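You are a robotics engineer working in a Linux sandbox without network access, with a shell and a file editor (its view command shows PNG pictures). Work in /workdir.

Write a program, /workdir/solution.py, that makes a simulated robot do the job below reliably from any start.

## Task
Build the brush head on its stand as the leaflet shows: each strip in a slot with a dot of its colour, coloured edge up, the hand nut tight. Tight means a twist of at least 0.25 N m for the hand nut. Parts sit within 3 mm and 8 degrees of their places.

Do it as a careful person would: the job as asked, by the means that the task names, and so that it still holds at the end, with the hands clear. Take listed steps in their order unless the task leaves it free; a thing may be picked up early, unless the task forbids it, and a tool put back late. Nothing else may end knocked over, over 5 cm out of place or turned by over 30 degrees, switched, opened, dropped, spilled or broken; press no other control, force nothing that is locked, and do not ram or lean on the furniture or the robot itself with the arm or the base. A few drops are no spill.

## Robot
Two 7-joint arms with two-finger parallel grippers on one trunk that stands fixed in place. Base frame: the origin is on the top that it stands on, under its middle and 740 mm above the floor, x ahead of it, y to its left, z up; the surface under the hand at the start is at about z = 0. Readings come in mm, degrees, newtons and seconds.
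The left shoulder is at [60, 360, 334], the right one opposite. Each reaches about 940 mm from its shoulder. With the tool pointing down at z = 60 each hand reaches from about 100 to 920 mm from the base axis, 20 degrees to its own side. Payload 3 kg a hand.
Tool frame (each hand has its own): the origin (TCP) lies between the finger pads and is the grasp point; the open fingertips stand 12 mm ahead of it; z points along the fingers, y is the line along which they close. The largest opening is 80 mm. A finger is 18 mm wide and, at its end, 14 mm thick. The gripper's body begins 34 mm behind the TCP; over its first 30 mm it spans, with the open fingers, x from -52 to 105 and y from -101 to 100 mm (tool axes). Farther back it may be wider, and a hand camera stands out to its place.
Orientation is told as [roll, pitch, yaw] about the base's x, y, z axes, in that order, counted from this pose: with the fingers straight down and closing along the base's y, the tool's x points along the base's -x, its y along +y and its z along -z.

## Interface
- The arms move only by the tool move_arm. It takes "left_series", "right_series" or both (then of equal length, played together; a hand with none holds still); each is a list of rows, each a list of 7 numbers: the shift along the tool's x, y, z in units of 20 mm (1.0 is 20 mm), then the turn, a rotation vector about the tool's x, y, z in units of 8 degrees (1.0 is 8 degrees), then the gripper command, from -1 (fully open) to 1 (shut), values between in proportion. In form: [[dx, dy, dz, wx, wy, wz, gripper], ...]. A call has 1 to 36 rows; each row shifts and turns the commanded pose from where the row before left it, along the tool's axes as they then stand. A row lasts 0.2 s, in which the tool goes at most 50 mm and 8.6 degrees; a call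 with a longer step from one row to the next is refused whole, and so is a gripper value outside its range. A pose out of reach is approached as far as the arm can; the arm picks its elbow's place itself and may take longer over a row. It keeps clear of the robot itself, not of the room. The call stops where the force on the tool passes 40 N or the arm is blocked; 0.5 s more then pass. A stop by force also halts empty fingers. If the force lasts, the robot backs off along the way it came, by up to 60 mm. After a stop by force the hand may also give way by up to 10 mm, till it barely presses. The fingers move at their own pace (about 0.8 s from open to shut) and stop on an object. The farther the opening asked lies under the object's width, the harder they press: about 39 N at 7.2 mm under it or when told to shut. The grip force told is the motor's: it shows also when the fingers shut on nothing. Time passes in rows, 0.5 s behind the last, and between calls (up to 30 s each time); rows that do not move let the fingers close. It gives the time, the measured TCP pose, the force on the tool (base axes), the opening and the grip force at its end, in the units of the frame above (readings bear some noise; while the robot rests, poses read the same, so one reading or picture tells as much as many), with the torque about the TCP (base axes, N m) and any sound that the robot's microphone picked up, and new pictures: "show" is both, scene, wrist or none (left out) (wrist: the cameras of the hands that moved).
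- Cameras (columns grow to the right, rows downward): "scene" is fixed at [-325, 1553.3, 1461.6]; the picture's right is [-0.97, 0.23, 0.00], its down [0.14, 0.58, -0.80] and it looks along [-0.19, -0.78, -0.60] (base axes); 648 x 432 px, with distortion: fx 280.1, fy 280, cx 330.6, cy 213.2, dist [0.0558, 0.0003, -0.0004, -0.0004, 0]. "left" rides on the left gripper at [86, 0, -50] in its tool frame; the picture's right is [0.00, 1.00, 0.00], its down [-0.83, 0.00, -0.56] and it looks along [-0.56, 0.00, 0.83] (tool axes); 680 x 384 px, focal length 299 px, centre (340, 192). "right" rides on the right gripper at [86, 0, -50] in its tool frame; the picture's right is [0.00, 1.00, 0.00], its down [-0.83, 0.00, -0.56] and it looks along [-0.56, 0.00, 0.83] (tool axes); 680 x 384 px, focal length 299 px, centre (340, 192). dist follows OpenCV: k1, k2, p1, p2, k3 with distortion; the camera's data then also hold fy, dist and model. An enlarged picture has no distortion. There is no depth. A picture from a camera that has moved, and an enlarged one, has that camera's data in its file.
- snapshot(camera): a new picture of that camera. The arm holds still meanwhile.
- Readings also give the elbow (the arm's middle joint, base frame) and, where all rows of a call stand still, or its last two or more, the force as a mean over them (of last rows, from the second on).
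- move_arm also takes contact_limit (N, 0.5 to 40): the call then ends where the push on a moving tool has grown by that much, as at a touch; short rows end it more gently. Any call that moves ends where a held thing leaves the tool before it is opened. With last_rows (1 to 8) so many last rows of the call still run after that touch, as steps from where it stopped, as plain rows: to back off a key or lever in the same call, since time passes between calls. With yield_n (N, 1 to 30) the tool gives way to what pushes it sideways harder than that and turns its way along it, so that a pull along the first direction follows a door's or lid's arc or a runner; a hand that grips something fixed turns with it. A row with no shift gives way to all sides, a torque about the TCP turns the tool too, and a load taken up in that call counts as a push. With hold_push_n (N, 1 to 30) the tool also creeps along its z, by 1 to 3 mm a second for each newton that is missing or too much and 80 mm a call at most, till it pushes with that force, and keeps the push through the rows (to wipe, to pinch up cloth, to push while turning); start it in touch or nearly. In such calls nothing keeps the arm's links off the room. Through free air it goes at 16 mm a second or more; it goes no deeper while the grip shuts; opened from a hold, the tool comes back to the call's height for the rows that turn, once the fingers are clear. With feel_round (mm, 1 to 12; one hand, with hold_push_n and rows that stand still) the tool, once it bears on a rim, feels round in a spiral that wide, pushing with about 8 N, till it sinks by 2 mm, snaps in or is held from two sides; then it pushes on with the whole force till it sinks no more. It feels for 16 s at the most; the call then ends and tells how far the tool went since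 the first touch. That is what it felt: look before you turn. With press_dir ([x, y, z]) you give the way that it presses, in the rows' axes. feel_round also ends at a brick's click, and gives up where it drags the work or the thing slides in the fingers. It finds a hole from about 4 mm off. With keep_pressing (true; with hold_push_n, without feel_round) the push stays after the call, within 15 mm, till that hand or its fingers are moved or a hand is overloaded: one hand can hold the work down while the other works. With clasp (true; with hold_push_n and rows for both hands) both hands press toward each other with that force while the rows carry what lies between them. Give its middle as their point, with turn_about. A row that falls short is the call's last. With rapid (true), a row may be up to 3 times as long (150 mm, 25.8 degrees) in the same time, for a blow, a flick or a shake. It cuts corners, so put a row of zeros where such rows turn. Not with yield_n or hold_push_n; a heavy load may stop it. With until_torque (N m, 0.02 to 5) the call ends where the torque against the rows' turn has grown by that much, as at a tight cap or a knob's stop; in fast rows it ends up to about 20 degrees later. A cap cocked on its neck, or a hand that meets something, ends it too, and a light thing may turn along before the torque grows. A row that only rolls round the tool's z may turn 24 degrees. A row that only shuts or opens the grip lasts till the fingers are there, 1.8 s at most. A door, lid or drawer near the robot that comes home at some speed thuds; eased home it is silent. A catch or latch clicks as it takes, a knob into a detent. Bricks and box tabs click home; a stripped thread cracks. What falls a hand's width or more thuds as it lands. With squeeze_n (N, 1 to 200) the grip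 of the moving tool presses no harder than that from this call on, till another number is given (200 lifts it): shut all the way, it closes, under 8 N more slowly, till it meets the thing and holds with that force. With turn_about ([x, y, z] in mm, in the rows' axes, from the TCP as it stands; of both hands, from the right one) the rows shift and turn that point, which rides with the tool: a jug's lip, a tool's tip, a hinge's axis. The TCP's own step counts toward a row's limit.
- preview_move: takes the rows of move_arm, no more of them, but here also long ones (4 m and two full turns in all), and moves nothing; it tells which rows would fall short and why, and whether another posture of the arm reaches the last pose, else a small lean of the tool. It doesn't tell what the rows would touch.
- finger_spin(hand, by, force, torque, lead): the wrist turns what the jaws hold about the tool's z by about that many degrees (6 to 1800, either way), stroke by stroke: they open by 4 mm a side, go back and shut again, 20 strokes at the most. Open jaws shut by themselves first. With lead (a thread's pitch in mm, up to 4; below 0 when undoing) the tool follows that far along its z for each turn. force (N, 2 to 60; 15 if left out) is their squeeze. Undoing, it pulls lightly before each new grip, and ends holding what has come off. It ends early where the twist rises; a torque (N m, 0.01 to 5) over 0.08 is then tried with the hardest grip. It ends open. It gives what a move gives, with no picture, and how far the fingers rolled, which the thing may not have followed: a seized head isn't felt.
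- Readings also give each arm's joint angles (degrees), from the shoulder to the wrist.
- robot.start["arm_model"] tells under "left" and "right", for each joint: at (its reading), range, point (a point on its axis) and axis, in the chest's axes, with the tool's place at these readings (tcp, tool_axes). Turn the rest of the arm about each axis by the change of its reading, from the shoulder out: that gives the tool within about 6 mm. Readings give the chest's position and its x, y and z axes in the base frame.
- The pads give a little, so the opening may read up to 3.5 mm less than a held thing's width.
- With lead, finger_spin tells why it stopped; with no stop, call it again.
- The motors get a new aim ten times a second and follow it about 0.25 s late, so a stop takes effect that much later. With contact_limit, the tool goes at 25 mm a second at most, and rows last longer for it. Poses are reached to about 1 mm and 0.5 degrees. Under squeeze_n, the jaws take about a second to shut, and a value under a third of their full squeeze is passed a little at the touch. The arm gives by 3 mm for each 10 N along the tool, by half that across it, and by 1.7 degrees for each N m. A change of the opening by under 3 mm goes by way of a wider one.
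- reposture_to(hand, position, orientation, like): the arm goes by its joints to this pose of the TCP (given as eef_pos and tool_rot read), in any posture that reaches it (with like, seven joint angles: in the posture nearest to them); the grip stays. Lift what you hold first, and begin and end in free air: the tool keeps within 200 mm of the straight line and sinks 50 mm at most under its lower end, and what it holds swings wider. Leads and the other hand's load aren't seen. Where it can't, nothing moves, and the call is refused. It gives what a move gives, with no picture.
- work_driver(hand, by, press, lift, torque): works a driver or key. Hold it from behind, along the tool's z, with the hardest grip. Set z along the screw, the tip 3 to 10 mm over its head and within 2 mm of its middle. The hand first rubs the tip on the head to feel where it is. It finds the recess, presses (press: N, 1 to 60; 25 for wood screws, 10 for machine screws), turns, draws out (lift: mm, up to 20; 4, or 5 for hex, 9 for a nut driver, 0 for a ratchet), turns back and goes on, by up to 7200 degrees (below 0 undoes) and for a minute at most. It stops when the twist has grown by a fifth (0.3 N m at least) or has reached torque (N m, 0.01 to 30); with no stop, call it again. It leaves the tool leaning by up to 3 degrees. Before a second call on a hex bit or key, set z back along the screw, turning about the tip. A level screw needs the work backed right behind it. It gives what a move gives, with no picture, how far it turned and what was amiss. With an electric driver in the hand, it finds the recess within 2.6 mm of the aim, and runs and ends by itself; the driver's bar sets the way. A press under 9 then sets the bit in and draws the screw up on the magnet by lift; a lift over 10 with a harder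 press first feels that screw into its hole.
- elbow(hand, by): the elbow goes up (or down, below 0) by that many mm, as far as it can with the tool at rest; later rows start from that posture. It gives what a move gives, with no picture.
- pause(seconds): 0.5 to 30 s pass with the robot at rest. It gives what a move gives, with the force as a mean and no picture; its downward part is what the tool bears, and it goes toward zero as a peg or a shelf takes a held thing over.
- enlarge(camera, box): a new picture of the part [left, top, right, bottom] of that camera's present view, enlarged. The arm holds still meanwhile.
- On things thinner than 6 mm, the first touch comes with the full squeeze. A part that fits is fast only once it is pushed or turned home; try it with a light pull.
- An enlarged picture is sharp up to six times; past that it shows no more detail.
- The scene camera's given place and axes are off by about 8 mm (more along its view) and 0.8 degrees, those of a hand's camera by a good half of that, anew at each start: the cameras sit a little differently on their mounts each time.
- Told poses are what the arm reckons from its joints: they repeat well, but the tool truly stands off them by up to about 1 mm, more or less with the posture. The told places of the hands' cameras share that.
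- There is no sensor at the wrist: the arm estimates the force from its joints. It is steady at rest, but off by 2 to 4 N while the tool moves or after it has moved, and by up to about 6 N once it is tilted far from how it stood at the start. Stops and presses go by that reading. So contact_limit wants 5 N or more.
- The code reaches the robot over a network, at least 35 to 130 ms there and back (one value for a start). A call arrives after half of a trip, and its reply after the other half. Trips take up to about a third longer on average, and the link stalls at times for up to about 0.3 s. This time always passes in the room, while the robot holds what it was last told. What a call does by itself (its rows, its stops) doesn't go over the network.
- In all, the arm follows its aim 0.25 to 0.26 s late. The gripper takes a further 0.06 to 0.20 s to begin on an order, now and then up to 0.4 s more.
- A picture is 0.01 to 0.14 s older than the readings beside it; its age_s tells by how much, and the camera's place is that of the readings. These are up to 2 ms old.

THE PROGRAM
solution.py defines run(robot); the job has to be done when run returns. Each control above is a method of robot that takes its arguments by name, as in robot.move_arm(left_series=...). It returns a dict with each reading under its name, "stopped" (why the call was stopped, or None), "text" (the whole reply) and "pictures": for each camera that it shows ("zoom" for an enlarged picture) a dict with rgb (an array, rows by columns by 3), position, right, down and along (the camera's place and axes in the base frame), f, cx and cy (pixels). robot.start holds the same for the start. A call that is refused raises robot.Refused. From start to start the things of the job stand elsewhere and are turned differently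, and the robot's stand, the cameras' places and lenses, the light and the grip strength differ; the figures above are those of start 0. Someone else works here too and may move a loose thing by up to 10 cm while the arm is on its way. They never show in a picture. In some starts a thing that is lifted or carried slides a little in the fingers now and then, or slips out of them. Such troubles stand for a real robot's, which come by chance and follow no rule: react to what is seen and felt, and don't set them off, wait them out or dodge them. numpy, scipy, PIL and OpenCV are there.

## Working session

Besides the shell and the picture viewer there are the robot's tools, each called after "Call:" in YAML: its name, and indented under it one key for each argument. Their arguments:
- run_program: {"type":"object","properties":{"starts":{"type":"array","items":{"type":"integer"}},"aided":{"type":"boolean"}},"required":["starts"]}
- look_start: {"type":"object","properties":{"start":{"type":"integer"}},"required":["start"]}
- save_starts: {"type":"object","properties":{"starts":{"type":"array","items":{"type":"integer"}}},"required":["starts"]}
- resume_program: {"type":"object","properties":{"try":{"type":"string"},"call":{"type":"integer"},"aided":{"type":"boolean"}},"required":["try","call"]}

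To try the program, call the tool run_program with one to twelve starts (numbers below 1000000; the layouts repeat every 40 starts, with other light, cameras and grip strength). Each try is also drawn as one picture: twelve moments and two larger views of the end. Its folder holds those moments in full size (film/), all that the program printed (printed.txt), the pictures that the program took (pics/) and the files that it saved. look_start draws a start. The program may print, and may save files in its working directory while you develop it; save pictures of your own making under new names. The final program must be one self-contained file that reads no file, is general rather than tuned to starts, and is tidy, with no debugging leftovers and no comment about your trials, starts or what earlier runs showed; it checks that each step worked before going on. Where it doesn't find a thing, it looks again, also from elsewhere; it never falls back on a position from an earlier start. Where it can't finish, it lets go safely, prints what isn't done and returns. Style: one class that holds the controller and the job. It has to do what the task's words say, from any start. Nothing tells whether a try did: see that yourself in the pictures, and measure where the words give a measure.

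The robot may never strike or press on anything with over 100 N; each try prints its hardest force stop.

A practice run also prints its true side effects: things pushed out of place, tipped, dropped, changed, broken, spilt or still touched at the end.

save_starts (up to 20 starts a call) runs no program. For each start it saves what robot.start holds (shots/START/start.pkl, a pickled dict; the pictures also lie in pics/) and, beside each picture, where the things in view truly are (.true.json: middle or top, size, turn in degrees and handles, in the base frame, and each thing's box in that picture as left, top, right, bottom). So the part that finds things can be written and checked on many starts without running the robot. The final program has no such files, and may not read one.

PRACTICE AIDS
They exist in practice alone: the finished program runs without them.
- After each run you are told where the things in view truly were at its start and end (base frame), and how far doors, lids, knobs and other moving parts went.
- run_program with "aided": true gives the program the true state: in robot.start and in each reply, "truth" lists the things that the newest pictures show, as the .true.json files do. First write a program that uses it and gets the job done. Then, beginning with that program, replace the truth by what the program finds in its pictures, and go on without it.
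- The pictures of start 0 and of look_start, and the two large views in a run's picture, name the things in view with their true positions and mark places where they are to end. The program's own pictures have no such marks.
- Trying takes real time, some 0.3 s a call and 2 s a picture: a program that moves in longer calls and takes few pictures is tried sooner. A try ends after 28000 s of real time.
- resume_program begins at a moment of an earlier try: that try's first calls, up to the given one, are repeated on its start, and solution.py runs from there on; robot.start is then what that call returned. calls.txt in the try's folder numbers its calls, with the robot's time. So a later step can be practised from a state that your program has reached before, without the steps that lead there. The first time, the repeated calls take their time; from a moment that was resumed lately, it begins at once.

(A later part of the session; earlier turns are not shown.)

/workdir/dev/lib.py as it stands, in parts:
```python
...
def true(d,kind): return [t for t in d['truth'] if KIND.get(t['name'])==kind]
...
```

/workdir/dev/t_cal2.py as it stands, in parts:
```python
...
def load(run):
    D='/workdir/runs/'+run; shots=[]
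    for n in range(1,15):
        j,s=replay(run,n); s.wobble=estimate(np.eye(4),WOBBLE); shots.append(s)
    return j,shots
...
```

```bash
cd /workdir && cat src/70_job.py; cat dev/hook.py dev/x_drop.py dev/build.sh dev/lg.sh
```

```text
    # ------------------------------------------------------------------ the job

    def find_kit(self):
        """Finds the stand and the board roughly; gives the pictures taken."""
        for hand in HANDS:
            self.rise(hand, 350)
        shots, best = [], (0.0, None)
        for hand, x, y in (("right", 290, -30), ("left", 290, 380), ("right", 330, -400), ("left", 330, 700), ("left", 420, 150)):
            if len(shots) >= 2 and best[0] > 0.5:
                break
            for shot in self.wide_look([hand], (x, y, 0), 480):
                shots.append(shot)
                best = max(best, self.spot_kit(shot), key=lambda entry: entry[0])
        if best[0] < 0.2:
            raise RuntimeError("found no stand")
        self.stand = estimate(best[1], (20, 20, 0.2, 0.05, 0.05, 6), "stand")
        self.board = best[1] @ shift(-25, 0, -BOARD_TOP)
        self.leaflet = self.spot_leaflet(shots)
        return shots

    def calibrate(self, shots):
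        """Looks at the kit from all sides, which gives its pose and how the cameras sit; tells whether all fits."""
        for hand, side in zip(HANDS, (1, -1)):
            for x, y, distance, slant, yaw in ((-70, 190, 400, 0, 0), (-20, 70, 290, 25, 0), (-20, 70, 290, 0, 75),
                                               (-20, 70, 290, 0, -75), (-20, 70, 290, 15, 170), (-90, 0, 380, 0, 0)):
                shots += self.wide_look([hand], apply(self.stand.pose, np.array([[x, side * y, 0]]))[0], distance, slant, -side * yaw)
        for lens in self.lens.values():
            lens.pose = lens.prior
        cameras = list(self.lens.values()) + [shot.wobble for shot in shots]
        for _ in range(2):
            matches = [self.coarse_match(shot, self.stand) for shot in shots]
            for _ in range(3):
                self.adjust(matches, [self.stand] + list(self.lens.values()))
        self.fit(shots, [self.stand], (6, 4, 2), cameras)
        self.board = self.stand.pose @ shift(-25, 0, -BOARD_TOP)
        strips = [estimate(self.rack_pose(colour, i), (3, 2, 0.3, 0.7, 0.3, 1), colour) for colour in COLOURS for i in range(4)]
        self.loose = list(strips)
        self.fit(shots, [self.stand] + strips, (2, 1, 0.7), cameras)
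        self.board = shift(*self.stand.pose[:2, 3]) @ turn(Z, yaw_of(self.stand.pose)) @ shift(-25)
        self.loose = [strip for strip in strips if strip.share > 0.45]
        return self.stand.share > 0.6

    def survey(self):
        """Finds the kit and all its parts."""
        shots = self.find_kit()
        if not self.calibrate(shots):
            shots = self.find_kit()
            if not self.calibrate(shots):
                raise RuntimeError("could not measure the stand")
        self.leaflet = self.spot_leaflet(shots)
        self.builders = [hand for hand in HANDS if self.plan_mount(hand, "ring", DOWN)]
        if not self.builders:
            raise RuntimeError("no arm reaches the stand")
        self.examine("washer", self.post().pose[:3, 3] + (POST_TOP + 2) * Z)
        for kind in ("hub", "flange", "nut", "ring", "washer"):
            self.look_for(kind, shots, STEPS.count(kind), [])
        for kind in NAMES:
            if len(self.loose_parts(kind)) < STEPS.count(kind):
                self.search(kind, STEPS.count(kind), self.stand.pose[:3, 3])

    def finished_head(self):
        """The parts of the head as they will stand when it is built."""
        built, self.built = self.built, []
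        for kind in STEPS:
            self.built.append(estimate(self.seats(kind)[0], np.ones(6), kind))
        built, self.built = self.built, built
        return built

    def stays_in_reach(self, part):
        """Whether the part could still be fetched with the whole head in the way."""
        built, self.built = self.built, self.finished_head()
        ways = self.plan_fetch(part)
        self.built = built
        return bool(ways)

    def clear_the_way(self):
        """Moves the parts for the last steps that the growing head would shut in."""
        for kind in STEPS[-4:]:
            for _ in range(3):
                parts = self.loose_parts(kind)
                if len(parts) < STEPS.count(kind) or any(self.stays_in_reach(part) for part in parts):
                    break
                self.shift_part(parts[0])

    def look_at_stand(self, hand):
        """Measures the stand and the hub on it from where the hand is; looks round for it if it has moved."""
        before = self.stand.pose
        tip = before[:3, 3] + TIP * Z
        shots = [self.close_shot(hand, tip - 95 * Z, 75), self.close_shot(hand, tip - 18 * Z, 26)]
        self.stand.prior = self.stand.pose = shift(*before[:2, 3], BOARD_TOP) @ turn(Z, yaw_of(before))
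        self.stand.sigma = np.array([3, 3, 0.6, 0.1, 0.1, 3])
        self.fit(shots, [self.stand], (4, 3, 2, 1.2, 0.8, 0.5))
        if self.stand.share < 0.45:
            shot = self.wide_shot(hand)
            poses = [before @ turn(Z, yaw) for yaw in range(-42, 43, 4)]
            self.stand.prior = self.stand.pose = self.rank_poses(shot, "stand", poses, 110)[0][1]
            self.stand.prior[:3, 3] = self.cast(shot, self.project(shot, self.stand.pose[:3, 3]), before[2, 3])[0]
            self.stand.sigma[:2] = 10
            self.fit([shot], [self.stand], (10, 6, 3, 1.5))
            if self.stand.share < 0.45:
                self.stand.pose = before
                return False
        for part in self.built:
            part.pose = self.stand.pose @ inv(before) @ part.pose
        return np.linalg.norm(self.stand.pose[:3, 3] - before[:3, 3]) < 8

    def look_at_hub(self, hand):
        """Measures the hub, which has some play on the spindle; tells whether it is where it was."""
        hub = next(part for part in self.built if part.kind == "hub")
        fresh = estimate(hub.pose, (2, 2, 0.3, 0.3, 0.3, 4), "hub")
        fresh.prior = shift(*hub.pose[:2, 3], self.stand.pose[2, 3] + HUB_MIDDLE) @ turn(Z, yaw_of(hub.pose))
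        shot = self.close_shot(hand, hub.pose[:3, 3] + ROUND["hub"][1] / 2 * Z, 36)
        self.built = [fresh if part is hub else part for part in self.built]
        self.fit([shot], [fresh], (2, 1.2, 0.7, 0.4))
        if fresh.share > 0.65:
            return True
        fresh.pose = hub.pose
        return False

    def lower_onto(self, seat):
        """Lowers the held part toward its seat by feel; tells whether it went on far enough to be let go."""
        part, hand = self.held, self.held.hand
        kind, base, half = part.kind, self.stand.pose[2, 3], self.drop_of(part.kind, seat)
        _, over, last = self.mount_path(kind, seat, part.in_hand)
        bottom = (last @ part.in_hand)[2, 3] - half

        def with_bottom_at(height):
            return shift(z=max(height - bottom, 0)) @ last

        if kind in COLOURS:
            entry = seat[2, 3] + half + 1
            inside, enough = entry - 9, entry - 25
        else:
            entry, inside = base + TIP, base + SHOULDER - 6
            enough = {"nut": entry - 3.5, "washer": entry - 8}.get(kind, max(base + SHOULDER - 10, bottom + 3))
        if (self.move(hand, over, 25) and self.move(hand, with_bottom_at(entry + 12), 14)
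                and self.home_in(hand, with_bottom_at(entry + 6), 3) and self.home_in(hand, with_bottom_at(entry + 3), 3)
                and self.home_in(hand, with_bottom_at(inside), 1.8, contact_limit=7) and inside > bottom):
            self.move(hand, last, 3.5, contact_limit=12)
        if not self.holds() or (self.tcp(hand) @ part.in_hand)[2, 3] - half < enough:
            return True
        self.move(hand, over, 12)
        return False

    def find_on_stand(self, hand, kind, seat):
        """The part on its seat or stuck somewhere over it, or None if the picture shows neither."""
        shot = self.close_shot(hand, seat[:3, 3] + self.drop_of(kind, seat) * Z, 55)
        spins = {"nut": range(0, 45, 5), "hub": (-4, 0, 4)}.get(kind, [0])
        pose = self.rank_poses(shot, kind, [seat @ turn(Z, spin) for spin in spins], 0)[0][1]
        part = estimate(pose, (1, 1, 0.5, 1.2, 1.2, 4), kind)
        self.fit([shot], [part], (2, 1.2, 0.7))
        if part.share < 0.8:
            reach = 50 if kind in COLOURS else self.stand.pose[2, 3] + TIP + self.drop_of(kind, seat) - seat[2, 3]
            spins = {"nut": spins, "hub": range(-40, 41, 8)}.get(kind, [0])
            poses = [seat @ shift(z=lift) @ turn(Z, spin) for lift in np.arange(3, reach, 2.0) for spin in spins]
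            raised = estimate(self.rank_poses(shot, kind, poses, 1)[0][1], (1, 1, 2, 5, 5, 4), kind)
            self.fit([shot], [raised], (2, 1.2, 0.7))
            part = raised if raised.share > part.share + 0.08 else part
        return part if part.share > 0.55 and part.seen >= 20 else None

    def check_seat(self, hand, kind, seat, fast):
        """Looks whether a part has come down to its seat, and notes it as built or, if not or not fast, as loose."""
        part = self.find_on_stand(hand, kind, seat)
        for yaw in (60, -60):
            if part is None or part.pose[2, 3] > seat[2, 3] + 2:
                viewer = self.go_look([hand], seat[:3, 3], 230, 15, yaw)
                part = self.find_on_stand(viewer, kind, seat) if viewer else part
        if part is None:
            return False
        if part.pose[2, 3] > seat[2, 3] + 2 or not fast:
            self.loose.append(part)
            return False
        part.pose = part.pose if kind == "hub" else seat
        if kind == "hub":
            part.pose[2, 3] = seat[2, 3]
        self.built.append(part)
        return True

    def go_to_stand(self):
        """Carries the held part to a view of the stand; gives the way on from there, or None."""
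        part = self.held
        for _ in range(4):
            ways = self.plan_mount(part.hand, part.kind, part.in_hand) if self.holds() and self.look_in_hand() else []
            if not ways:
                return None
            if self.enter(ways[0]):
                return ways[0]
        return None

    def mount_held(self, kind):
        """Puts the part in the hand on the stand, if it is of this kind; tells whether it sits there."""
        part, hand = self.held, self.held.hand
        way = None
        for nudge in NUDGES:
            way = way or self.go_to_stand()
            if way is None or part.kind != kind:
                break
            self.move(hand, way.path[0], 25)
            self.settle(hand)
            planned = part.in_hand
            if not (self.holds() and ((kind in COLOURS and self.look_at_hub(hand)) or self.look_at_stand(hand))
                    and self.look_in_hand() and part.kind == kind and part.in_hand[:3, 2] @ planned[:3, 2] > 0.995):
                way = None
                continue
            seat = self.seats(kind)[way.index]
            if self.lower_onto(seat @ shift(*nudge) @ shift(LEAD_IN * (kind in COLOURS))):
                return self.leave_on_stand(part, way, seat)
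        if self.holds():
            self.set_down()
        return False

    def leave_on_stand(self, part, way, seat):
        """Lets go of a part that is on its way down, a nut after tightening it, and checks that it is seated."""
        hand = part.hand
        fast = part.kind != "nut" or (self.held is not None and "rose to the torque" in self.spin(hand, 1, TIGHT))
        if self.held is not None:
            self.let_go()
        self.move(hand, shift(z=way.path[1][2, 3] - self.aim[hand][2, 3]) @ self.aim[hand], 15)
        self.move(hand, way.path[0], 25)
        self.settle(hand)
        return self.check_seat(hand, part.kind, seat, fast)

    def choose(self, kind):
        """The loose part of this kind to use next, with the ways to fetch it."""
        parts = self.loose_parts(kind)
        if kind in COLOURS:
            parts.sort(key=lambda part: (part.pose[2, 2] < 0.9, part.pose[0, 3]))
        elif len(parts) > 1:
            parts.sort(key=self.stays_in_reach)
        return parts[0], self.plan_fetch(parts[0])

    def do_step(self, kind):
        """Mounts one part; finds parts again that have moved or fallen."""
        self.last_seen = None
        for _ in range(24):
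            needed = STEPS[len(self.built):].count(kind)
            if len(self.loose_parts(kind)) < needed and self.last_seen is not None:
                self.search(kind, needed, self.last_seen)
                self.last_seen = None
            if not self.loose_parts(kind) and not self.search(kind, 1, self.stand.pose[:3, 3]):
                raise RuntimeError(f"found no {NAMES[kind]}")
            part, ways = self.choose(kind)
            if not ways:
                self.shift_part(part)
            elif self.pick(part, ways[0]) and self.mount_held(kind):
                return
        raise RuntimeError(f"could not mount the {NAMES[kind]}")

    def withdraw(self):
        """Puts down what is still held and takes both hands out of the way."""
        if self.holds():
            self.set_down()
        for hand in HANDS:
            self.park(hand)

    def run(self):
        try:
            self.survey()
            self.clear_the_way()
            for kind in STEPS:
                self.do_step(kind)
        except (RuntimeError, self.robot.Refused) as trouble:
            print(f"Stopped: {trouble}. Not done:", ", ".join(NAMES[kind] for kind in STEPS[len(self.built):]))
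        try:
            self.withdraw()
        except (RuntimeError, self.robot.Refused) as trouble:
            print(f"The hands are not clear: {trouble}")
        if len(self.built) == len(STEPS):
            print("The brush head is built and its nut is tight.")


def run(robot):
    BrushHeadJob(robot).run()
import time as _time, traceback as _tb, pickle as _pk, builtins as _bi
np.set_printoptions(precision=1, suppress=True, linewidth=200)
_K = {'end flange': 'flange', 'hand nut': 'nut', 'slotted hub': 'hub', 'spacer ring': 'ring', 'thick washer': 'washer',
      'red brush strip': 'red', 'blue brush strip': 'blue', 'dressing stand': 'stand'}
def _vec(p): return np.array([*p[:3, 3], *Rotation.from_matrix(p[:3, :3]).as_rotvec(degrees=True)])
def _fmt(v):
    if isinstance(v, Record):
        if hasattr(v, 'kind'): return '<%s %s t%.0f y%.0f s%.2f/%d>' % (v.kind, v.pose[:3, 3], tilt_of(v.pose), yaw_of(v.pose), v.share, v.seen)
        if hasattr(v, 'path'): return '<way %s c%.0f %s lean%.0f yaw%.0f>' % (v.hand, v.cost, v.path[-1][:3, 3], 180 - tilt_of(v.path[-1]), yaw_of(v.path[-1] @ DOWN))
        if hasattr(v, 'image'): return '<shot %s>' % getattr(v, 'n', '')
        return '<rec>'
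    if isinstance(v, np.ndarray): return str(v[:3, 3]) if v.shape == (4, 4) else str(v) if v.size < 8 else '<arr>'
    if isinstance(v, (list, tuple)): return '[%d: %s]' % (len(v), _fmt(v[0])) if len(v) > 3 else '(' + ','.join(map(_fmt, v)) + ')'
    if isinstance(v, float): return '%.2f' % v
    return str(v)
class DevJob(BrushHeadJob):
    def __init__(s, robot):
        s.log = open('log.txt', 'w'); s.depth = 0; s.truth = {}; s.nshot = 0; s.ncall = 0; s.last_truth = []
        class P:
            Refused = robot.Refused; start = robot.start
            def __getattr__(_, n):
                def f(**k):
                    s.ncall += 1
                    try: o = getattr(robot, n)(**k)
                    except robot.Refused as e: s.say('REFUSED', n, str(e)[:200]); raise
                    if o.get('truth'): s.last_truth = o['truth']
                    if n == 'preview_move':
                        if 'fall short' in o['text']: s.say('preview', o['text'][:200].replace('\n', ' '))
                    else:
                        snd = [l for l in o['text'].split('\n') if 'sound' in l or 'heard' in l]
                        if o.get('stopped') or snd:
                            h = k.get('hand') or ('left' if 'left_series' in k else 'right')
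                            s.say('  !', n, o.get('stopped'), snd, o[h + '_eef_pos'], o[h + '_force'], o[h + '_opening'])
                    return o
                return f
        super().__init__(P())
    def say(s, *a): _bi.print('%6.1f %4d' % (s.now['t'], s.ncall), ' ' * s.depth, *a, file=s.log, flush=True)
    def shot(s, hand, picture):
        r = super().shot(hand, picture); s.nshot += 1; r.n = s.nshot; r.truth = s.last_truth
        d = dict(vars(r)); d['image'] = np.asarray(picture['rgb'], np.uint8)
        d['state'] = dict(lens=s.lens, stand=s.stand, board=s.board, leaflet=s.leaflet, loose=s.loose, built=s.built, held=s.held, wood=s.wood,
                          parked=s.parked, builders=s.builders, now={k: v for k, v in s.now.items() if k not in ('pictures', 'arm_model', 'truth')})
        _pk.dump(d, open('s%03d.pkl' % r.n, 'wb'))
        return r
    def fit(s, shots, parts, reaches, also=()):
        super().fit(shots, parts, reaches, also)
        if len(shots) <= 2 and len(parts) == 1:
            p = parts[0]; near = [t for t in shots[0].truth if _K.get(t['name']) == p.kind]
            c = p.pose[:3, 3] + (73 * Z if p.kind == 'stand' else 0)
            t = min(near, key=lambda t: np.linalg.norm(c - t['centre'])) if near else None
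            s.say('fit', [x.n for x in shots], _fmt(p), 'd', _vec(inv(p.prior) @ p.pose), '' if t is None else 'err %s t%s' % (c - t['centre'], t.get('tilt')))
            s.fits.append(([x.n for x in shots], p.kind, p.pose.copy(), p.share))
    fits = []
def _traced(name):
    inner = getattr(DevJob, name)
    def f(s, *a, **k):
        t0 = _time.process_time(); quiet = name in _QUIET
        if not quiet: s.say('>', name, *map(_fmt, a))
        s.depth += 1
        try: r = inner(s, *a, **k)
        finally: s.depth -= 1
        extra = ''
        if name == 'look_in_hand' and s.held is not None: extra = _vec(DOWN @ s.held.in_hand)
        if name in ('holds', 'set_jaws'): extra = (s.now['left_opening'], s.now['right_opening'])
        if name == 'move': extra = (s.now[a[0] + '_eef_pos'], s.now[a[0] + '_force'])
        if name in ('holds', 'in_reach') and r or name == 'move' and r and not k: return r
        s.say('=' if quiet else '<', name, *(map(_fmt, a) if quiet else ()), '->', _fmt(r), extra, '(%.1fs)' % (_time.process_time() - t0))
        return r
    setattr(DevJob, name, f)
_QUIET = 'plan_drag choose_set_down plan_fetch plan_shift plan_mount plan_set_down go_look spot_kit spot_leaflet holds move enter stays_in_reach is_seen swing'.split()
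for _n in _QUIET + ('find_kit calibrate survey clear_the_way do_step examine search pick look_again look_in_hand mount_held lower_onto '
                    'drag leave_on_stand check_seat find_on_stand set_down shift_part look_at_stand look_at_hub spin withdraw').split() + globals().get('_MORE', []):
    if hasattr(DevJob, _n): _traced(_n)
def run(robot):
    job = DevJob(robot)
    _pk.dump({k: v for k, v in robot.start.items()}, open('start.pkl', 'wb'))
    try: job.run()
    except Exception: job.say(_tb.format_exc()); print(_tb.format_exc()[-600:])
    _pk.dump(job.fits, open('fits.pkl', 'wb'))
    print('t=%.0f calls=%d shots=%d cpu=%.0f' % (job.now['t'], job.ncall, job.nshot, _time.process_time()))
_plain_go = DevJob.go_to_stand
def _go(s):
    if not hasattr(s, 'rng'):
        s.rng = np.random.default_rng(int(abs(s.robot.start['left_eef_pos'][0]) * 10) + _SEED)
        s.todo = set(s.rng.choice(range(3, 11), _NSTRIP, replace=False)) | set(s.rng.choice([0, 1, 2, 11, 12, 13, 14], _NROUND, replace=False))
    part = s.held
    if len(s.built) in s.todo and part is not None and s.holds():
        s.todo.discard(len(s.built)); hand = part.hand; here = s.aim[hand]
        way = (s.stand.pose[:3, 3] - here[:3, 3]) * [1, 1, 0]
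        share = 0.0 if s.rng.random() < 0.45 else s.rng.uniform(0.1, 0.85)
        a = shift(*way * max(share - 0.1, 0) + 15 * Z * (share > 0)) @ here; b = shift(*way * 0.2 * (share > 0)) @ a
        if s.in_reach(hand, [a, b]):
            s.move(hand, a); s.jaw[hand] = s.now[hand + '_opening'] + 6
            s.say('INJECT', part.kind, b[:3, 3]); s.move(hand, b, 8); s.settle(hand); s.set_jaws(hand, 0)
            s.say('INJECTED', s.holds())
    return _plain_go(s)
DevJob.go_to_stand = _go
_SEED, _NSTRIP, _NROUND = 0, 3, 2
#!/bin/bash
# usage: dev/build.sh [dev [extra.py]]
cd /workdir
python3 - "$@" <<'PY'
import glob,sys
src='\n\n'.join(open(f).read().rstrip('\n') for f in sorted(glob.glob('src/*.py')))+'\n'
if len(sys.argv)>1:
    src+='\n\n'+open('dev/hook.py').read()
    for f in sys.argv[2:]: src+='\n\n'+open(f).read()
open('solution.py','w').write(src)
compile(src,'solution.py','exec')
PY
#!/bin/bash
# lg.sh run t0 t1 [extra exclude regex]
awk -v a=${2:-0} -v b=${3:-99999} '$1>=a && $1<=b || $1!~/^[0-9]/' /workdir/runs/$1/log.txt | grep -vE "= swing .*True|= enter .*True|stays_in_reach|= is_seen.*True|= go_look|> look_in_hand|> look_at_|> look_again|> find_on_stand|plan_set_down${FIT:-| fit \[|> examine}${4:+|$4}" | sed -E 's/ +\([0-9.]+s\)$//; s/  +/ /g; s/\[ /[/g; s/\. /  /g; s/  +/ /g' | cut -c1-${W:-190}
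```

```bash
cd /workdir && dev/lg.sh 022_start11 0 220 | tail -60
```

```text
 120.6 77 < examine -> <ring [158.3 421.2 8 ] t0 y-118 s0.99/73>
 120.6 77 < search -> True
 120.6 77 = plan_mount left ring [-0 0 6.] -> (<way left c5 [365.3 194.5 174.8] lean0 yaw-135>,<way left c5 [365.3 194.5 174.8] lean0 yaw-105>)
 120.6 77 = plan_mount right ring [0 0 6.] -> (<way right c3 [365.3 194.5 174.8] lean0 yaw-135>,<way right c3 [365.3 194.5 174.8] lean0 yaw75>)
 120.6 77 = plan_fetch <ring [188.4 -12.5 8.1] t0 y-65 s0.98/64> -> [4: <way right c3 [188.4 -12.5 14.1] lean0 yaw-170>]
 120.6 77 = plan_fetch <ring [158.3 421.2 8 ] t0 y-118 s0.99/73> -> ()
 120.6 77 = plan_fetch <ring [158.3 421.2 8 ] t0 y-118 s0.99/73> -> ()
 120.6 77 > shift_part <ring [158.3 421.2 8 ] t0 y-118 s0.99/73>
 120.6 77 = plan_shift <ring [158.3 421.2 8 ] t0 y-118 s0.99/73> -> ()
 120.6 77 = plan_drag <ring [158.3 421.2 8 ] t0 y-118 s0.99/73> -> ()
 120.6 77 < shift_part -> None
 120.6 77 > search ring 2 [158.3 421.2 8 ]
 140.7 85 < examine -> <ring [158.5 421.3 8.1] t0 y-120 s1.00/74>
 140.7 85 < search -> True
 140.7 85 = plan_mount left ring [-0 0 6.] -> (<way left c5 [365.3 194.5 174.8] lean0 yaw-135>,<way left c5 [365.3 194.5 174.8] lean0 yaw-105>)
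 140.7 85 = plan_mount right ring [0 0 6.] -> (<way right c3 [365.3 194.5 174.8] lean0 yaw-135>,<way right c3 [365.3 194.5 174.8] lean0 yaw75>)
 140.7 85 = plan_fetch <ring [188.4 -12.5 8.1] t0 y-65 s0.98/64> -> [4: <way right c3 [188.4 -12.5 14.1] lean0 yaw-170>]
 140.7 85 = plan_fetch <ring [158.5 421.3 8.1] t0 y-120 s1.00/74> -> ()
 140.7 85 = plan_fetch <ring [158.5 421.3 8.1] t0 y-120 s1.00/74> -> ()
 140.7 85 > shift_part <ring [158.5 421.3 8.1] t0 y-120 s1.00/74>
 140.7 85 = plan_shift <ring [158.5 421.3 8.1] t0 y-120 s1.00/74> -> ()
 140.7 85 = plan_drag <ring [158.5 421.3 8.1] t0 y-120 s1.00/74> -> ()
 140.7 85 < shift_part -> None
 140.7 85 > search ring 2 [158.5 421.3 8.1]
 160.9 93 < examine -> <ring [158.1 421.5 8.1] t0 y124 s0.99/73>
 160.9 93 < search -> True
 160.9 93 = plan_mount left ring [-0 0 6.] -> (<way left c5 [365.3 194.5 174.8] lean0 yaw-135>,<way left c5 [365.3 194.5 174.8] lean0 yaw-105>)
 160.9 93 = plan_mount right ring [0 0 6.] -> (<way right c3 [365.3 194.5 174.8] lean0 yaw-135>,<way right c3 [365.3 194.5 174.8] lean0 yaw75>)
 160.9 93 = plan_fetch <ring [188.4 -12.5 8.1] t0 y-65 s0.98/64> -> [4: <way right c3 [188.4 -12.5 14.1] lean0 yaw-170>]
 160.9 93 = plan_fetch <ring [158.1 421.5 8.1] t0 y124 s0.99/73> -> ()
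 160.9 93 = plan_fetch <ring [158.1 421.5 8.1] t0 y124 s0.99/73> -> ()
 160.9 93 > shift_part <ring [158.1 421.5 8.1] t0 y124 s0.99/73>
 160.9 93 = plan_shift <ring [158.1 421.5 8.1] t0 y124 s0.99/73> -> ()
 160.9 93 = plan_drag <ring [158.1 421.5 8.1] t0 y124 s0.99/73> -> ()
 160.9 93 < shift_part -> None
 160.9 93 > search ring 2 [158.1 421.5 8.1]
 181.2 101 < examine -> <ring [158.2 421.3 8.1] t0 y-123 s0.99/76>
 181.2 101 < search -> True
 181.2 101 = plan_mount left ring [-0 0 6.] -> (<way left c5 [365.3 194.5 174.8] lean0 yaw-135>,<way left c5 [365.3 194.5 174.8] lean0 yaw-105>)
 181.2 101 = plan_mount right ring [0 0 6.] -> (<way right c3 [365.3 194.5 174.8] lean0 yaw-135>,<way right c3 [365.3 194.5 174.8] lean0 yaw75>)
 181.2 101 = plan_fetch <ring [188.4 -12.5 8.1] t0 y-65 s0.98/64> -> [4: <way right c3 [188.4 -12.5 14.1] lean0 yaw-170>]
 181.2 101 = plan_fetch <ring [158.2 421.3 8.1] t0 y-123 s0.99/76> -> ()
 181.2 101 = plan_fetch <ring [158.2 421.3 8.1] t0 y-123 s0.99/76> -> ()
 181.2 101 > shift_part <ring [158.2 421.3 8.1] t0 y-123 s0.99/76>
 181.2 101 = plan_shift <ring [158.2 421.3 8.1] t0 y-123 s0.99/76> -> ()
 181.2 101 = plan_drag <ring [158.2 421.3 8.1] t0 y-123 s0.99/76> -> ()
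 181.2 101 < shift_part -> None
 181.2 101 > search ring 2 [158.2 421.3 8.1]
 201.2 109 < examine -> <ring [158.1 421.5 8.1] t0 y-126 s0.99/75>
 201.2 109 < search -> True
 201.2 109 = plan_mount left ring [-0 0 6.] -> (<way left c5 [365.3 194.5 174.8] lean0 yaw-135>,<way left c5 [365.3 194.5 174.8] lean0 yaw-105>)
 201.2 109 = plan_mount right ring [0 0 6.] -> (<way right c3 [365.3 194.5 174.8] lean0 yaw-135>,<way right c3 [365.3 194.5 174.8] lean0 yaw75>)
 201.2 109 = plan_fetch <ring [188.4 -12.5 8.1] t0 y-65 s0.98/64> -> [4: <way right c3 [188.4 -12.5 14.1] lean0 yaw-170>]
 201.2 109 = plan_fetch <ring [158.1 421.5 8.1] t0 y-126 s0.99/75> -> ()
 201.2 109 = plan_fetch <ring [158.1 421.5 8.1] t0 y-126 s0.99/75> -> ()
 201.2 109 > shift_part <ring [158.1 421.5 8.1] t0 y-126 s0.99/75>
 201.2 109 = plan_shift <ring [158.1 421.5 8.1] t0 y-126 s0.99/75> -> ()
 201.2 109 = plan_drag <ring [158.1 421.5 8.1] t0 y-126 s0.99/75> -> ()
 201.2 109 < shift_part -> None
 201.2 109 > search ring 2 [158.1 421.5 8.1]
```

```bash
cd /workdir && for r in runs/022_*; do echo $r $(grep -c "passed 40\|force on the tool" $r/log.txt); done; grep -h "  ! " runs/022_*/log.txt | sed -E 's/^ *[0-9.]+ +[0-9]+ +//; s/\[.*//; s/[0-9.]+/N/g' | sort | uniq -c | sort -rn | head -20; cat dev/rep.py
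```

```text
runs/022_start1 8
runs/022_start10 7
runs/022_start11 0
runs/022_start15 5
runs/022_start18 25
runs/022_start23 12
runs/022_start35 15
runs/022_start38 10
runs/022_start39 5
runs/022_start6 16
runs/022_start7 8
runs/022_start8 5
     52 ! move_arm stopped in row N (left hand): the force on the tool changed by as much as was asked; the commanded pose now lies on the row's line, as far along as the tool got 
     43 ! move_arm None 
     28 ! move_arm stopped in row N (right hand): the force on the tool passed its limit at N N (the readings are from after the stop); the commanded pose is now the measured one 
     24 ! move_arm stopped in row N (right hand): the force on the tool changed by as much as was asked; the commanded pose now lies on the row's line, as far along as the tool got 
     12 ! move_arm stopped in row N (left hand): the force on the tool passed its limit at N N (the readings are from after the stop); the commanded pose is now the measured one 
      4 ! move_arm stopped in row N (right hand): the held thing left the tool; the commanded pose is now the measured one 
      4 ! finger_spin the twist at the wrist rose to the torque asked for 
      3 ! reposture_to stopped (right hand): the held thing left the tool; the commanded pose is now the measured one 
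      3 ! reposture_to stopped (left hand): the held thing left the tool; the commanded pose is now the measured one 
      3 ! move_arm stopped in row N (left hand): the held thing left the tool; the commanded pose is now the measured one 
      2 ! move_arm stopped in row N (right hand): the arm was blocked (arm near the robot's body); the commanded pose is now the measured one 
      1 ! reposture_to None 
      1 ! move_arm stopped in row N (left hand): the arm was blocked (arm near the robot's body); the commanded pose is now the measured one 
from lib import *
def replay(run,n):
    D='/workdir/runs/'+run
    j=BrushHeadJob(Record(start=pickle.load(open(D+'/start.pkl','rb'))))
    d=pickle.load(open(D+'/s%03d.pkl'%n,'rb')); st=d.pop('state')
    for k,v in st.items(): setattr(j,k,v)
    s=Record(**d); s.raw=d['image']; s.image=cv2.GaussianBlur(d['image'].astype(np.float32),(0,0),0.7)
    for h in HANDS: j.aim[h]=j.tcp(h); j.jaw[h]=j.now[h+'_opening']
    return j,s
def fits(run,n):
    return [Record(kind=k,pose=p,share=sh) for ns,k,p,sh in pickle.load(open('/workdir/runs/'+run+'/fits.pkl','rb')) if n in ns]
def view(items,out='/workdir/pics/m1.png',cols=2,k=1,scale=1.0,gain=1.2):
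    ims=[]
    for it in items:
        run,n=it[:2]; j,s=replay(run,n); F=fits(run,n); mode=it[2] if len(it)>2 else 'b'
        F=[] if mode=='n' or not F else [max(F,key=lambda f:f.share)] if mode=='b' else F[-1:]
        if F: j.loose=[p for p in j.loose if p.kind!=F[0].kind or np.linalg.norm(p.pose[:3,3]-F[0].pose[:3,3])>10]; j.built=[p for p in j.built if p.kind!=F[0].kind or np.linalg.norm(p.pose[:3,3]-F[0].pose[:3,3])>10]
        if F and j.held is not None and j.held.kind==F[0].kind: j.held=None
        im=overlay(j,s,F,k,gain); cv2.putText(im,'%s %d'%(run[4:],n),(5,20),0,0.6,(0,255,255),2); ims.append(im)
    sheet(ims,cols,out,scale)
if __name__=='__main__':
    items=[];run=None
    for a in sys.argv[1:]:
        if '_' in a: run=a
        elif a[-1] in 'nl': items.append((run,int(a[:-1]),a[-1]))
        else: items.append((run,int(a)))
    view(items,cols=2 if len(items)<=6 else 3,scale=1 if len(items)<=6 else 0.7)
```

```bash
cd /workdir && ls runs | grep start11; for r in $(ls -d runs/*start11 | tail -4); do echo $r; grep -E "plan_fetch <ring \[1[56]|plan_shift <ring \[1[56]|> pick <ring \[1[56]|< pick" $r/log.txt | head -4 | cut -c1-220; done; cat dev/t_plan2.py
```

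```text
022_start11
runs/022_start11
  97.6   69    = plan_fetch <ring [158.2 421.5   8.1] t0 y179 s0.98/75> -> ()  (0.4s)
  97.6   69   = plan_fetch <ring [158.2 421.5   8.1] t0 y179 s0.98/75> -> ()  (0.4s)
  97.6   69    = plan_shift <ring [158.2 421.5   8.1] t0 y179 s0.98/75> -> ()  (9.7s)
 120.6   77    = plan_fetch <ring [158.3 421.2   8. ] t0 y-118 s0.99/73> -> ()  (0.4s)
from t_rec import *
P=pickle.load(open('/tmp/parts.pkl','rb'))
def world(n):
    d,j,shots=cached(n); S=true(d,'stand')[0]['centre']
    wide=[s for s in shots if isinstance(s.tag,str) and s.tag!='standzoom']
    for s in wide: j.learn_wood(s)
    j.leaflet=j.spot_leaflet(wide)
    for t in d['truth']:
        k=KIND.get(t['name'])
        if k in ROUND:
            c=[p for (m,i),p in P.items() if m==n and p is not None and p.kind==k and np.linalg.norm(p.pose[:3,3]-t['centre'])<12]
            if any(o.kind==k and np.linalg.norm(o.pose[:3,3]-t['centre'])<12 for o in j.loose): continue
            p=max(c,key=lambda p:p.share) if c else estimate(shift(*t['centre']),np.ones(6),k)
            if t['tilt']==0: p.pose=shift(*t['centre'])
            if k!='nut' and p.pose[2,2]<0: p.pose=p.pose@turn(X,180)
            p.pose[:3,3]=t['centre']; j.loose.append(p)
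    j.parked={'left','right'}
    return d,j
def w(ways): return '%s c%.0f lean%.0f yaw%.0f'%(ways[0].hand[0],ways[0].cost,180-tilt_of(ways[0].path[-1]),yaw_of(ways[0].path[-1]@DOWN)) if ways else 'NONE'
if __name__=='__main__':
  for n in map(int,sys.argv[1:]):
    d,j=world(n); S=j.stand.pose[:3,3]
    j.builders=[h for h in HANDS if j.plan_mount(h,'ring',DOWN)]
    print('==',n,S,'leaflet',j.leaflet[:3,3]-S,j.builders)
    for p in j.loose:
        if p.kind in ROUND:
            t=time.time(); a=j.plan_fetch(p); t1=time.time()-t; b=j.stays_in_reach(p); t=time.time(); c=[] if a and b else j.plan_shift(p)
            print(p.kind,np.round(p.pose[:3,3]-S),'t%.0f'%tilt_of(p.pose),w(a),'%.1fs'%t1,b,'' if a and b else 'shift '+w(c)+' %.1fs'%(time.time()-t))
    head=j.finished_head(); j.built=head[:3]; j.loose=[p for p in j.loose if p.kind in COLOURS]
    for k in STEPS[3:11]:
        t=time.time(); p,a=j.choose(k); print(k,np.round(p.pose[:3,3]-S),w(a),'%.1fs'%(time.time()-t),end=' | ')
        if a: m=j.plan_mount(a[0].hand,k,j.settled(k,a[0].in_hand)); print(w(m)); p.pose=j.seats(k)[m[0].index]
        else: print('shift',w(j.plan_shift(p))); p.pose=j.seats(k)[0]
        j.forget(p); j.built.append(p)
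```

```bash
cd /workdir && grep -h "passed its limit\|blocked" -B6 runs/022_start{35,23,8,10,38,6,1}/log.txt | grep -E "passed its|blocked|> drag|> pick|> set_down|> lower|> leave" | sed -E 's/the readings are from after the stop\); the commanded pose is now the measured one//; s/  +/ /g' | cut -c1-230 | head -60
```

```text
1209.7 805 > drag <red [257.2 220.3 11.1] t90 y-87 s0.92/65> <way right c-29 [ 95.2 126.4 27.8] lean0 yaw120>
1233.3 813 ! move_arm stopped in row 13 (right hand): the force on the tool passed its limit at 40 N ( [] [168.6, 168.8, 32.3] [-0.5, -0.6, 2.9] 79.6
1245.7 820 > drag <red [241.8 208.2 13.7] t92 y-90 s0.98/65> <way right c-31 [109.5 75.4 30.3] lean0 yaw135>
1271.3 826 ! move_arm stopped in row 26 (right hand): the arm was blocked (arm near the robot's body); the commanded pose is now the measured one [] [122.4, 87.8, 18.7] [1.1, 0.2, 2.4] 79.6
1396.6 883 > drag <red [259.8 214.9 13.4] t90 y-0 s0.94/65> <way right c-31 [138.6 83.1 30.1] lean0 yaw0>
1417.5 891 ! move_arm stopped in row 9 (right hand): the force on the tool passed its limit at 40 N ( [] [231.4, 136.2, 32.2] [-0.2, -1.0, 1.5] 80.0
 559.2 432 > drag <red [385. 426.4 54.5] t1 y-86 s1.00/44> <way left c-27 [386.5 609.5 93.6] lean20 yaw45>
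 581.0 438 ! move_arm stopped in row 5 (left hand): the force on the tool passed its limit at 42 N ( [] [354.1, 475.7, 118.6] [-1.3, 0.2, 2.3] 79.9
 433.4 312 > drag <red [267.2 176.5 11.8] t86 y-17 s0.89/65> <way right c-25 [ 91.5 116.9 28.5] lean0 yaw120>
 456.8 318 ! move_arm stopped in row 27 (right hand): the arm was blocked (arm near the robot's body); the commanded pose is now the measured one [] [104.6, 121.2, 15.4] [0.4, 1.5, -0.1] 79.5
1423.1 800 > drag <red [391.6 312.1 18.1] t77 y-67 s0.86/83> <way right c-25 [318.2 382.5 34.7] lean0 yaw90>
1442.2 807 ! move_arm stopped in row 21 (right hand): the force on the tool passed its limit at 40 N ( [] [362.2, 357.2, 24.3] [0.6, 0.0, 1.4] 79.5
 746.5 582 > drag <blue [316.2 -28.9 28.8] t104 y-64 s0.63/101> <way right c-27 [128.7 -27. 34.9] lean0 yaw60>
 769.1 591 ! move_arm stopped in row 19 (right hand): the force on the tool passed its limit at 40 N ( [] [186.2, -27.0, 23.3] [-1.6, -2.2, 6.2] 80.0
1378.1 924 > drag <blue [404.2 12.6 47. ] t92 y90 s0.65/52> <way left c-26 [ 419.1 -170.2 65.6] lean20 yaw135>
1402.8 930 ! move_arm stopped in row 21 (left hand): the force on the tool passed its limit at 42 N ( [] [405.5, -116.2, 38.0] [-2.5, -0.9, 4.8] 78.9
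1555.9 1003 > drag <blue [397.4 6.4 45.8] t93 y179 s0.66/62> <way left c-25 [ 393.8 -165.4 60.9] lean20 yaw135>
1580.6 1009 ! move_arm stopped in row 21 (left hand): the force on the tool passed its limit at 40 N ( [] [423.8, -50.4, 35.8] [0.8, 2.1, 0.1] 76.6
1269.5 864 > drag <red [381.7 340.7 6.2] t65 y119 s0.75/77> <way left c-10 [524.1 381.6 28.7] lean0 yaw-75>
1286.0 872 ! move_arm stopped in row 17 (left hand): the force on the tool passed its limit at 40 N ( [] [507.6, 377.5, 24.3] [1.0, -3.6, 1.1] 80.0
1297.0 878 > drag <red [380.9 338.9 10.9] t76 y118 s0.82/89> <way left c-9 [499.9 395.2 27.4] lean0 yaw-45>
1312.9 884 ! move_arm stopped in row 18 (left hand): the force on the tool passed its limit at 40 N ( [] [497.8, 394.8, 24.6] [1.1, -2.5, 2.4] 80.0
1377.5 925 > drag <red [385.9 340.7 16.2] t90 y119 s0.72/112> <way left c-22 [524. 392.7 32.9] lean0 yaw90>
1393.3 931 ! move_arm stopped in row 3 (left hand): the force on the tool passed its limit at 40 N ( [] [451.6, 350.3, 33.4] [2.2, -1.2, 1.3] 80.0
1410.7 943 > drag <red [408.7 131.8 24.3] t86 y91 s0.71/54> <way right c-15 [338.3 374.9 44.4] lean0 yaw-135>
1438.4 950 ! move_arm stopped in row 13 (right hand): the force on the tool passed its limit at 40 N ( [] [374.5, 237.1, 35.9] [0.2, -1.1, 0.6] 79.7
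1234.7 752 > drag <blue [378.7 336.3 12.3] t84 y-179 s0.82/89> <way left c-9 [612.6 410.7 29. ] lean0 yaw-60>
1256.9 761 ! move_arm stopped in row 8 (left hand): the force on the tool passed its limit at 40 N ( [] [448.6, 367.2, 32.7] [-0.2, -0.1, 1.7] 79.9
1286.0 773 > drag <blue [381.9 335.2 14. ] t85 y-177 s0.89/65> <way left c-6 [607.5 434.2 32.1] lean0 yaw-45>
1306.8 781 ! move_arm stopped in row 4 (left hand): the force on the tool passed its limit at 40 N ( [] [426.0, 386.0, 33.2] [-1.3, 0.9, 4.4] 79.9
1336.0 793 > drag <blue [382.5 335.2 13.9] t84 y-177 s0.87/65> <way left c-4 [587. 446.3 32. ] lean0 yaw-15>
1358.2 801 ! move_arm stopped in row 4 (left hand): the force on the tool passed its limit at 40 N ( [] [402.5, 397.2, 33.0] [1.1, 0.4, 1.7] 79.9
1385.5 813 > drag <blue [382.4 335.1 14.2] t84 y-177 s0.91/65> <way left c-4 [591.5 418.3 30.5] lean0 yaw-45>
1406.4 821 ! move_arm stopped in row 5 (left hand): the force on the tool passed its limit at 40 N ( [] [411.2, 370.0, 32.9] [0.6, 1.3, 2.5] 79.9
 943.1 689 > drag <blue [277. -10.2 14. ] t98 y166 s0.74/88> <way left c-28 [108.5 -79. 30.6] lean0 yaw135>
 964.7 695 ! move_arm stopped in row 25 (left hand): the arm was blocked (arm near the robot's body); the commanded pose is now the measured one [] [133.0, -72.3, 16.6] [-1.2, 0.1, 0.7] 80.0
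```

```bash
cd /workdir && ls shots/11 shots/11/pics; python3 - <<'E'
import json,glob
for n in range(40):
    seen={}
    for f in glob.glob(f'shots/{n}/pics/*.true.json')+glob.glob(f'shots/{n}/*.true.json'):
        d=json.load(open(f))
        d=d if isinstance(d,list) else d.get('things',d)
        for t in d:
            c=t.get('centre') or t.get('middle')
            if c: seen[(t['name'],round(c[0]),round(c[1]))]=t
    S=[k for k in seen if 'stand' in k[0]]
    print(n,S[0][1:] if S else None,' '.join('%s(%d,%d)'%(k[0].split()[-1][:2],k[1],k[2]) for k in sorted(seen) if any(w in k[0] for w in('ring','flange','slotted hub','hand nut'))))
E
```

```text
shots/11:
pics
start.pkl

shots/11/pics:
000_left.json
000_left.png
000_left.true.json
000_right.json
000_right.png
000_right.true.json
000_scene.json
000_scene.png
000_scene.true.json
0 (365, 95) fl(203,379) nu(342,-186) hu(428,354) ri(438,-2)
1 (365, 95) nu(169,-103) hu(249,58) ri(461,29)
2 None fl(407,-195) fl(407,349) nu(152,-134) hu(232,363) ri(193,49) ri(491,-49)
3 (365, 195) fl(246,162) hu(439,510) ri(258,287) ri(284,474)
4 None fl(141,-157) fl(311,368) nu(266,-116) hu(154,178) ri(202,-14)
5 None fl(98,-5) fl(455,296) nu(163,117) hu(243,349) ri(192,-30) ri(344,332)
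6 None fl(112,196) fl(454,-157) hu(349,414) ri(478,52)
7 (365, 95) fl(232,71) fl(311,-137) hu(335,412)
8 (365, 95) fl(211,313) nu(212,-186) hu(262,416)
9 (315, 145) fl(101,-79) fl(142,252) hu(364,432)
10 None fl(129,-105) fl(445,288) nu(275,-195) hu(155,32) ri(154,149) ri(185,245)
11 None fl(224,176) fl(263,427) nu(371,-35) hu(368,473) ri(189,-11)
12 None fl(76,125) fl(297,-157) nu(257,250) hu(486,367) ri(151,-31) ri(202,-127)
13 (365, 195) fl(252,502) nu(176,282) hu(350,450) ri(431,478)
14 None fl(229,286) fl(254,-84) nu(194,195) hu(448,398) ri(211,-8) ri(227,64)
15 None fl(116,101) fl(254,52) nu(170,-129) hu(375,406) ri(244,250) ri(279,-169)
16 None fl(203,-47) fl(237,372) nu(211,204) hu(163,109) ri(240,-204) ri(438,332)
17 (365, 95) fl(162,220) hu(362,382)
18 None fl(102,-7) fl(264,-206) nu(195,63) hu(273,366) ri(163,273) ri(173,-124)
19 None fl(332,-235) fl(518,356) nu(195,-219) hu(393,293) ri(187,92) ri(307,295)
20 None fl(180,39) fl(271,343) nu(361,-145) hu(321,443) ri(251,-184) ri(266,71)
21 None fl(102,132) fl(205,69) nu(256,-179) hu(219,319) ri(181,-102) ri(429,361)
22 None fl(227,-202) fl(430,396) nu(176,113) hu(305,431) ri(157,235) ri(491,117)
23 None fl(164,461) fl(387,666) nu(170,543) hu(193,673) ri(193,299) ri(279,556)
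24 None fl(88,66) fl(250,339) nu(133,-67) hu(131,154) ri(101,-139) ri(364,281)
25 (365, 95) fl(96,-4) hu(445,366) ri(246,-99) ri(462,68)
26 None fl(113,123) fl(346,380) nu(478,157) hu(436,402) ri(151,-105) ri(194,281)
27 None fl(243,67) fl(422,-123) nu(175,276) hu(355,494) ri(416,410) ri(479,137)
28 None fl(156,82) fl(221,-148) nu(259,-46) hu(248,323) ri(175,257) ri(178,-46)
29 None fl(223,-125) fl(265,477) nu(139,45) hu(365,468) ri(135,-115)
30 None fl(326,-199) fl(394,376) nu(328,-54) hu(255,328) ri(326,282) ri(395,-211)
31 (365, 95) fl(453,358) hu(310,411)
32 (365, 195) fl(199,436) nu(370,-72) hu(435,476) ri(254,151) ri(279,356)
33 None fl(212,-164) fl(283,431) nu(398,-171) hu(387,442) ri(230,60) ri(488,350)
34 None fl(136,-81) fl(180,195) nu(176,-174) hu(325,367) ri(394,-194) ri(416,366)
35 None fl(130,191) fl(358,-182) nu(250,288) hu(400,402) ri(159,72) ri(171,340)
36 (365, 95) fl(201,4) fl(400,345) nu(257,-182) hu(401,434)
37 None fl(221,320) fl(249,-150) nu(154,-64) hu(313,338) ri(203,15) ri(356,-179)
38 None fl(190,370) fl(292,-183) nu(166,115) hu(381,353) ri(217,-75) ri(236,61)
39 None fl(124,675) fl(151,474) nu(395,234) hu(424,749) ri(238,746)
```

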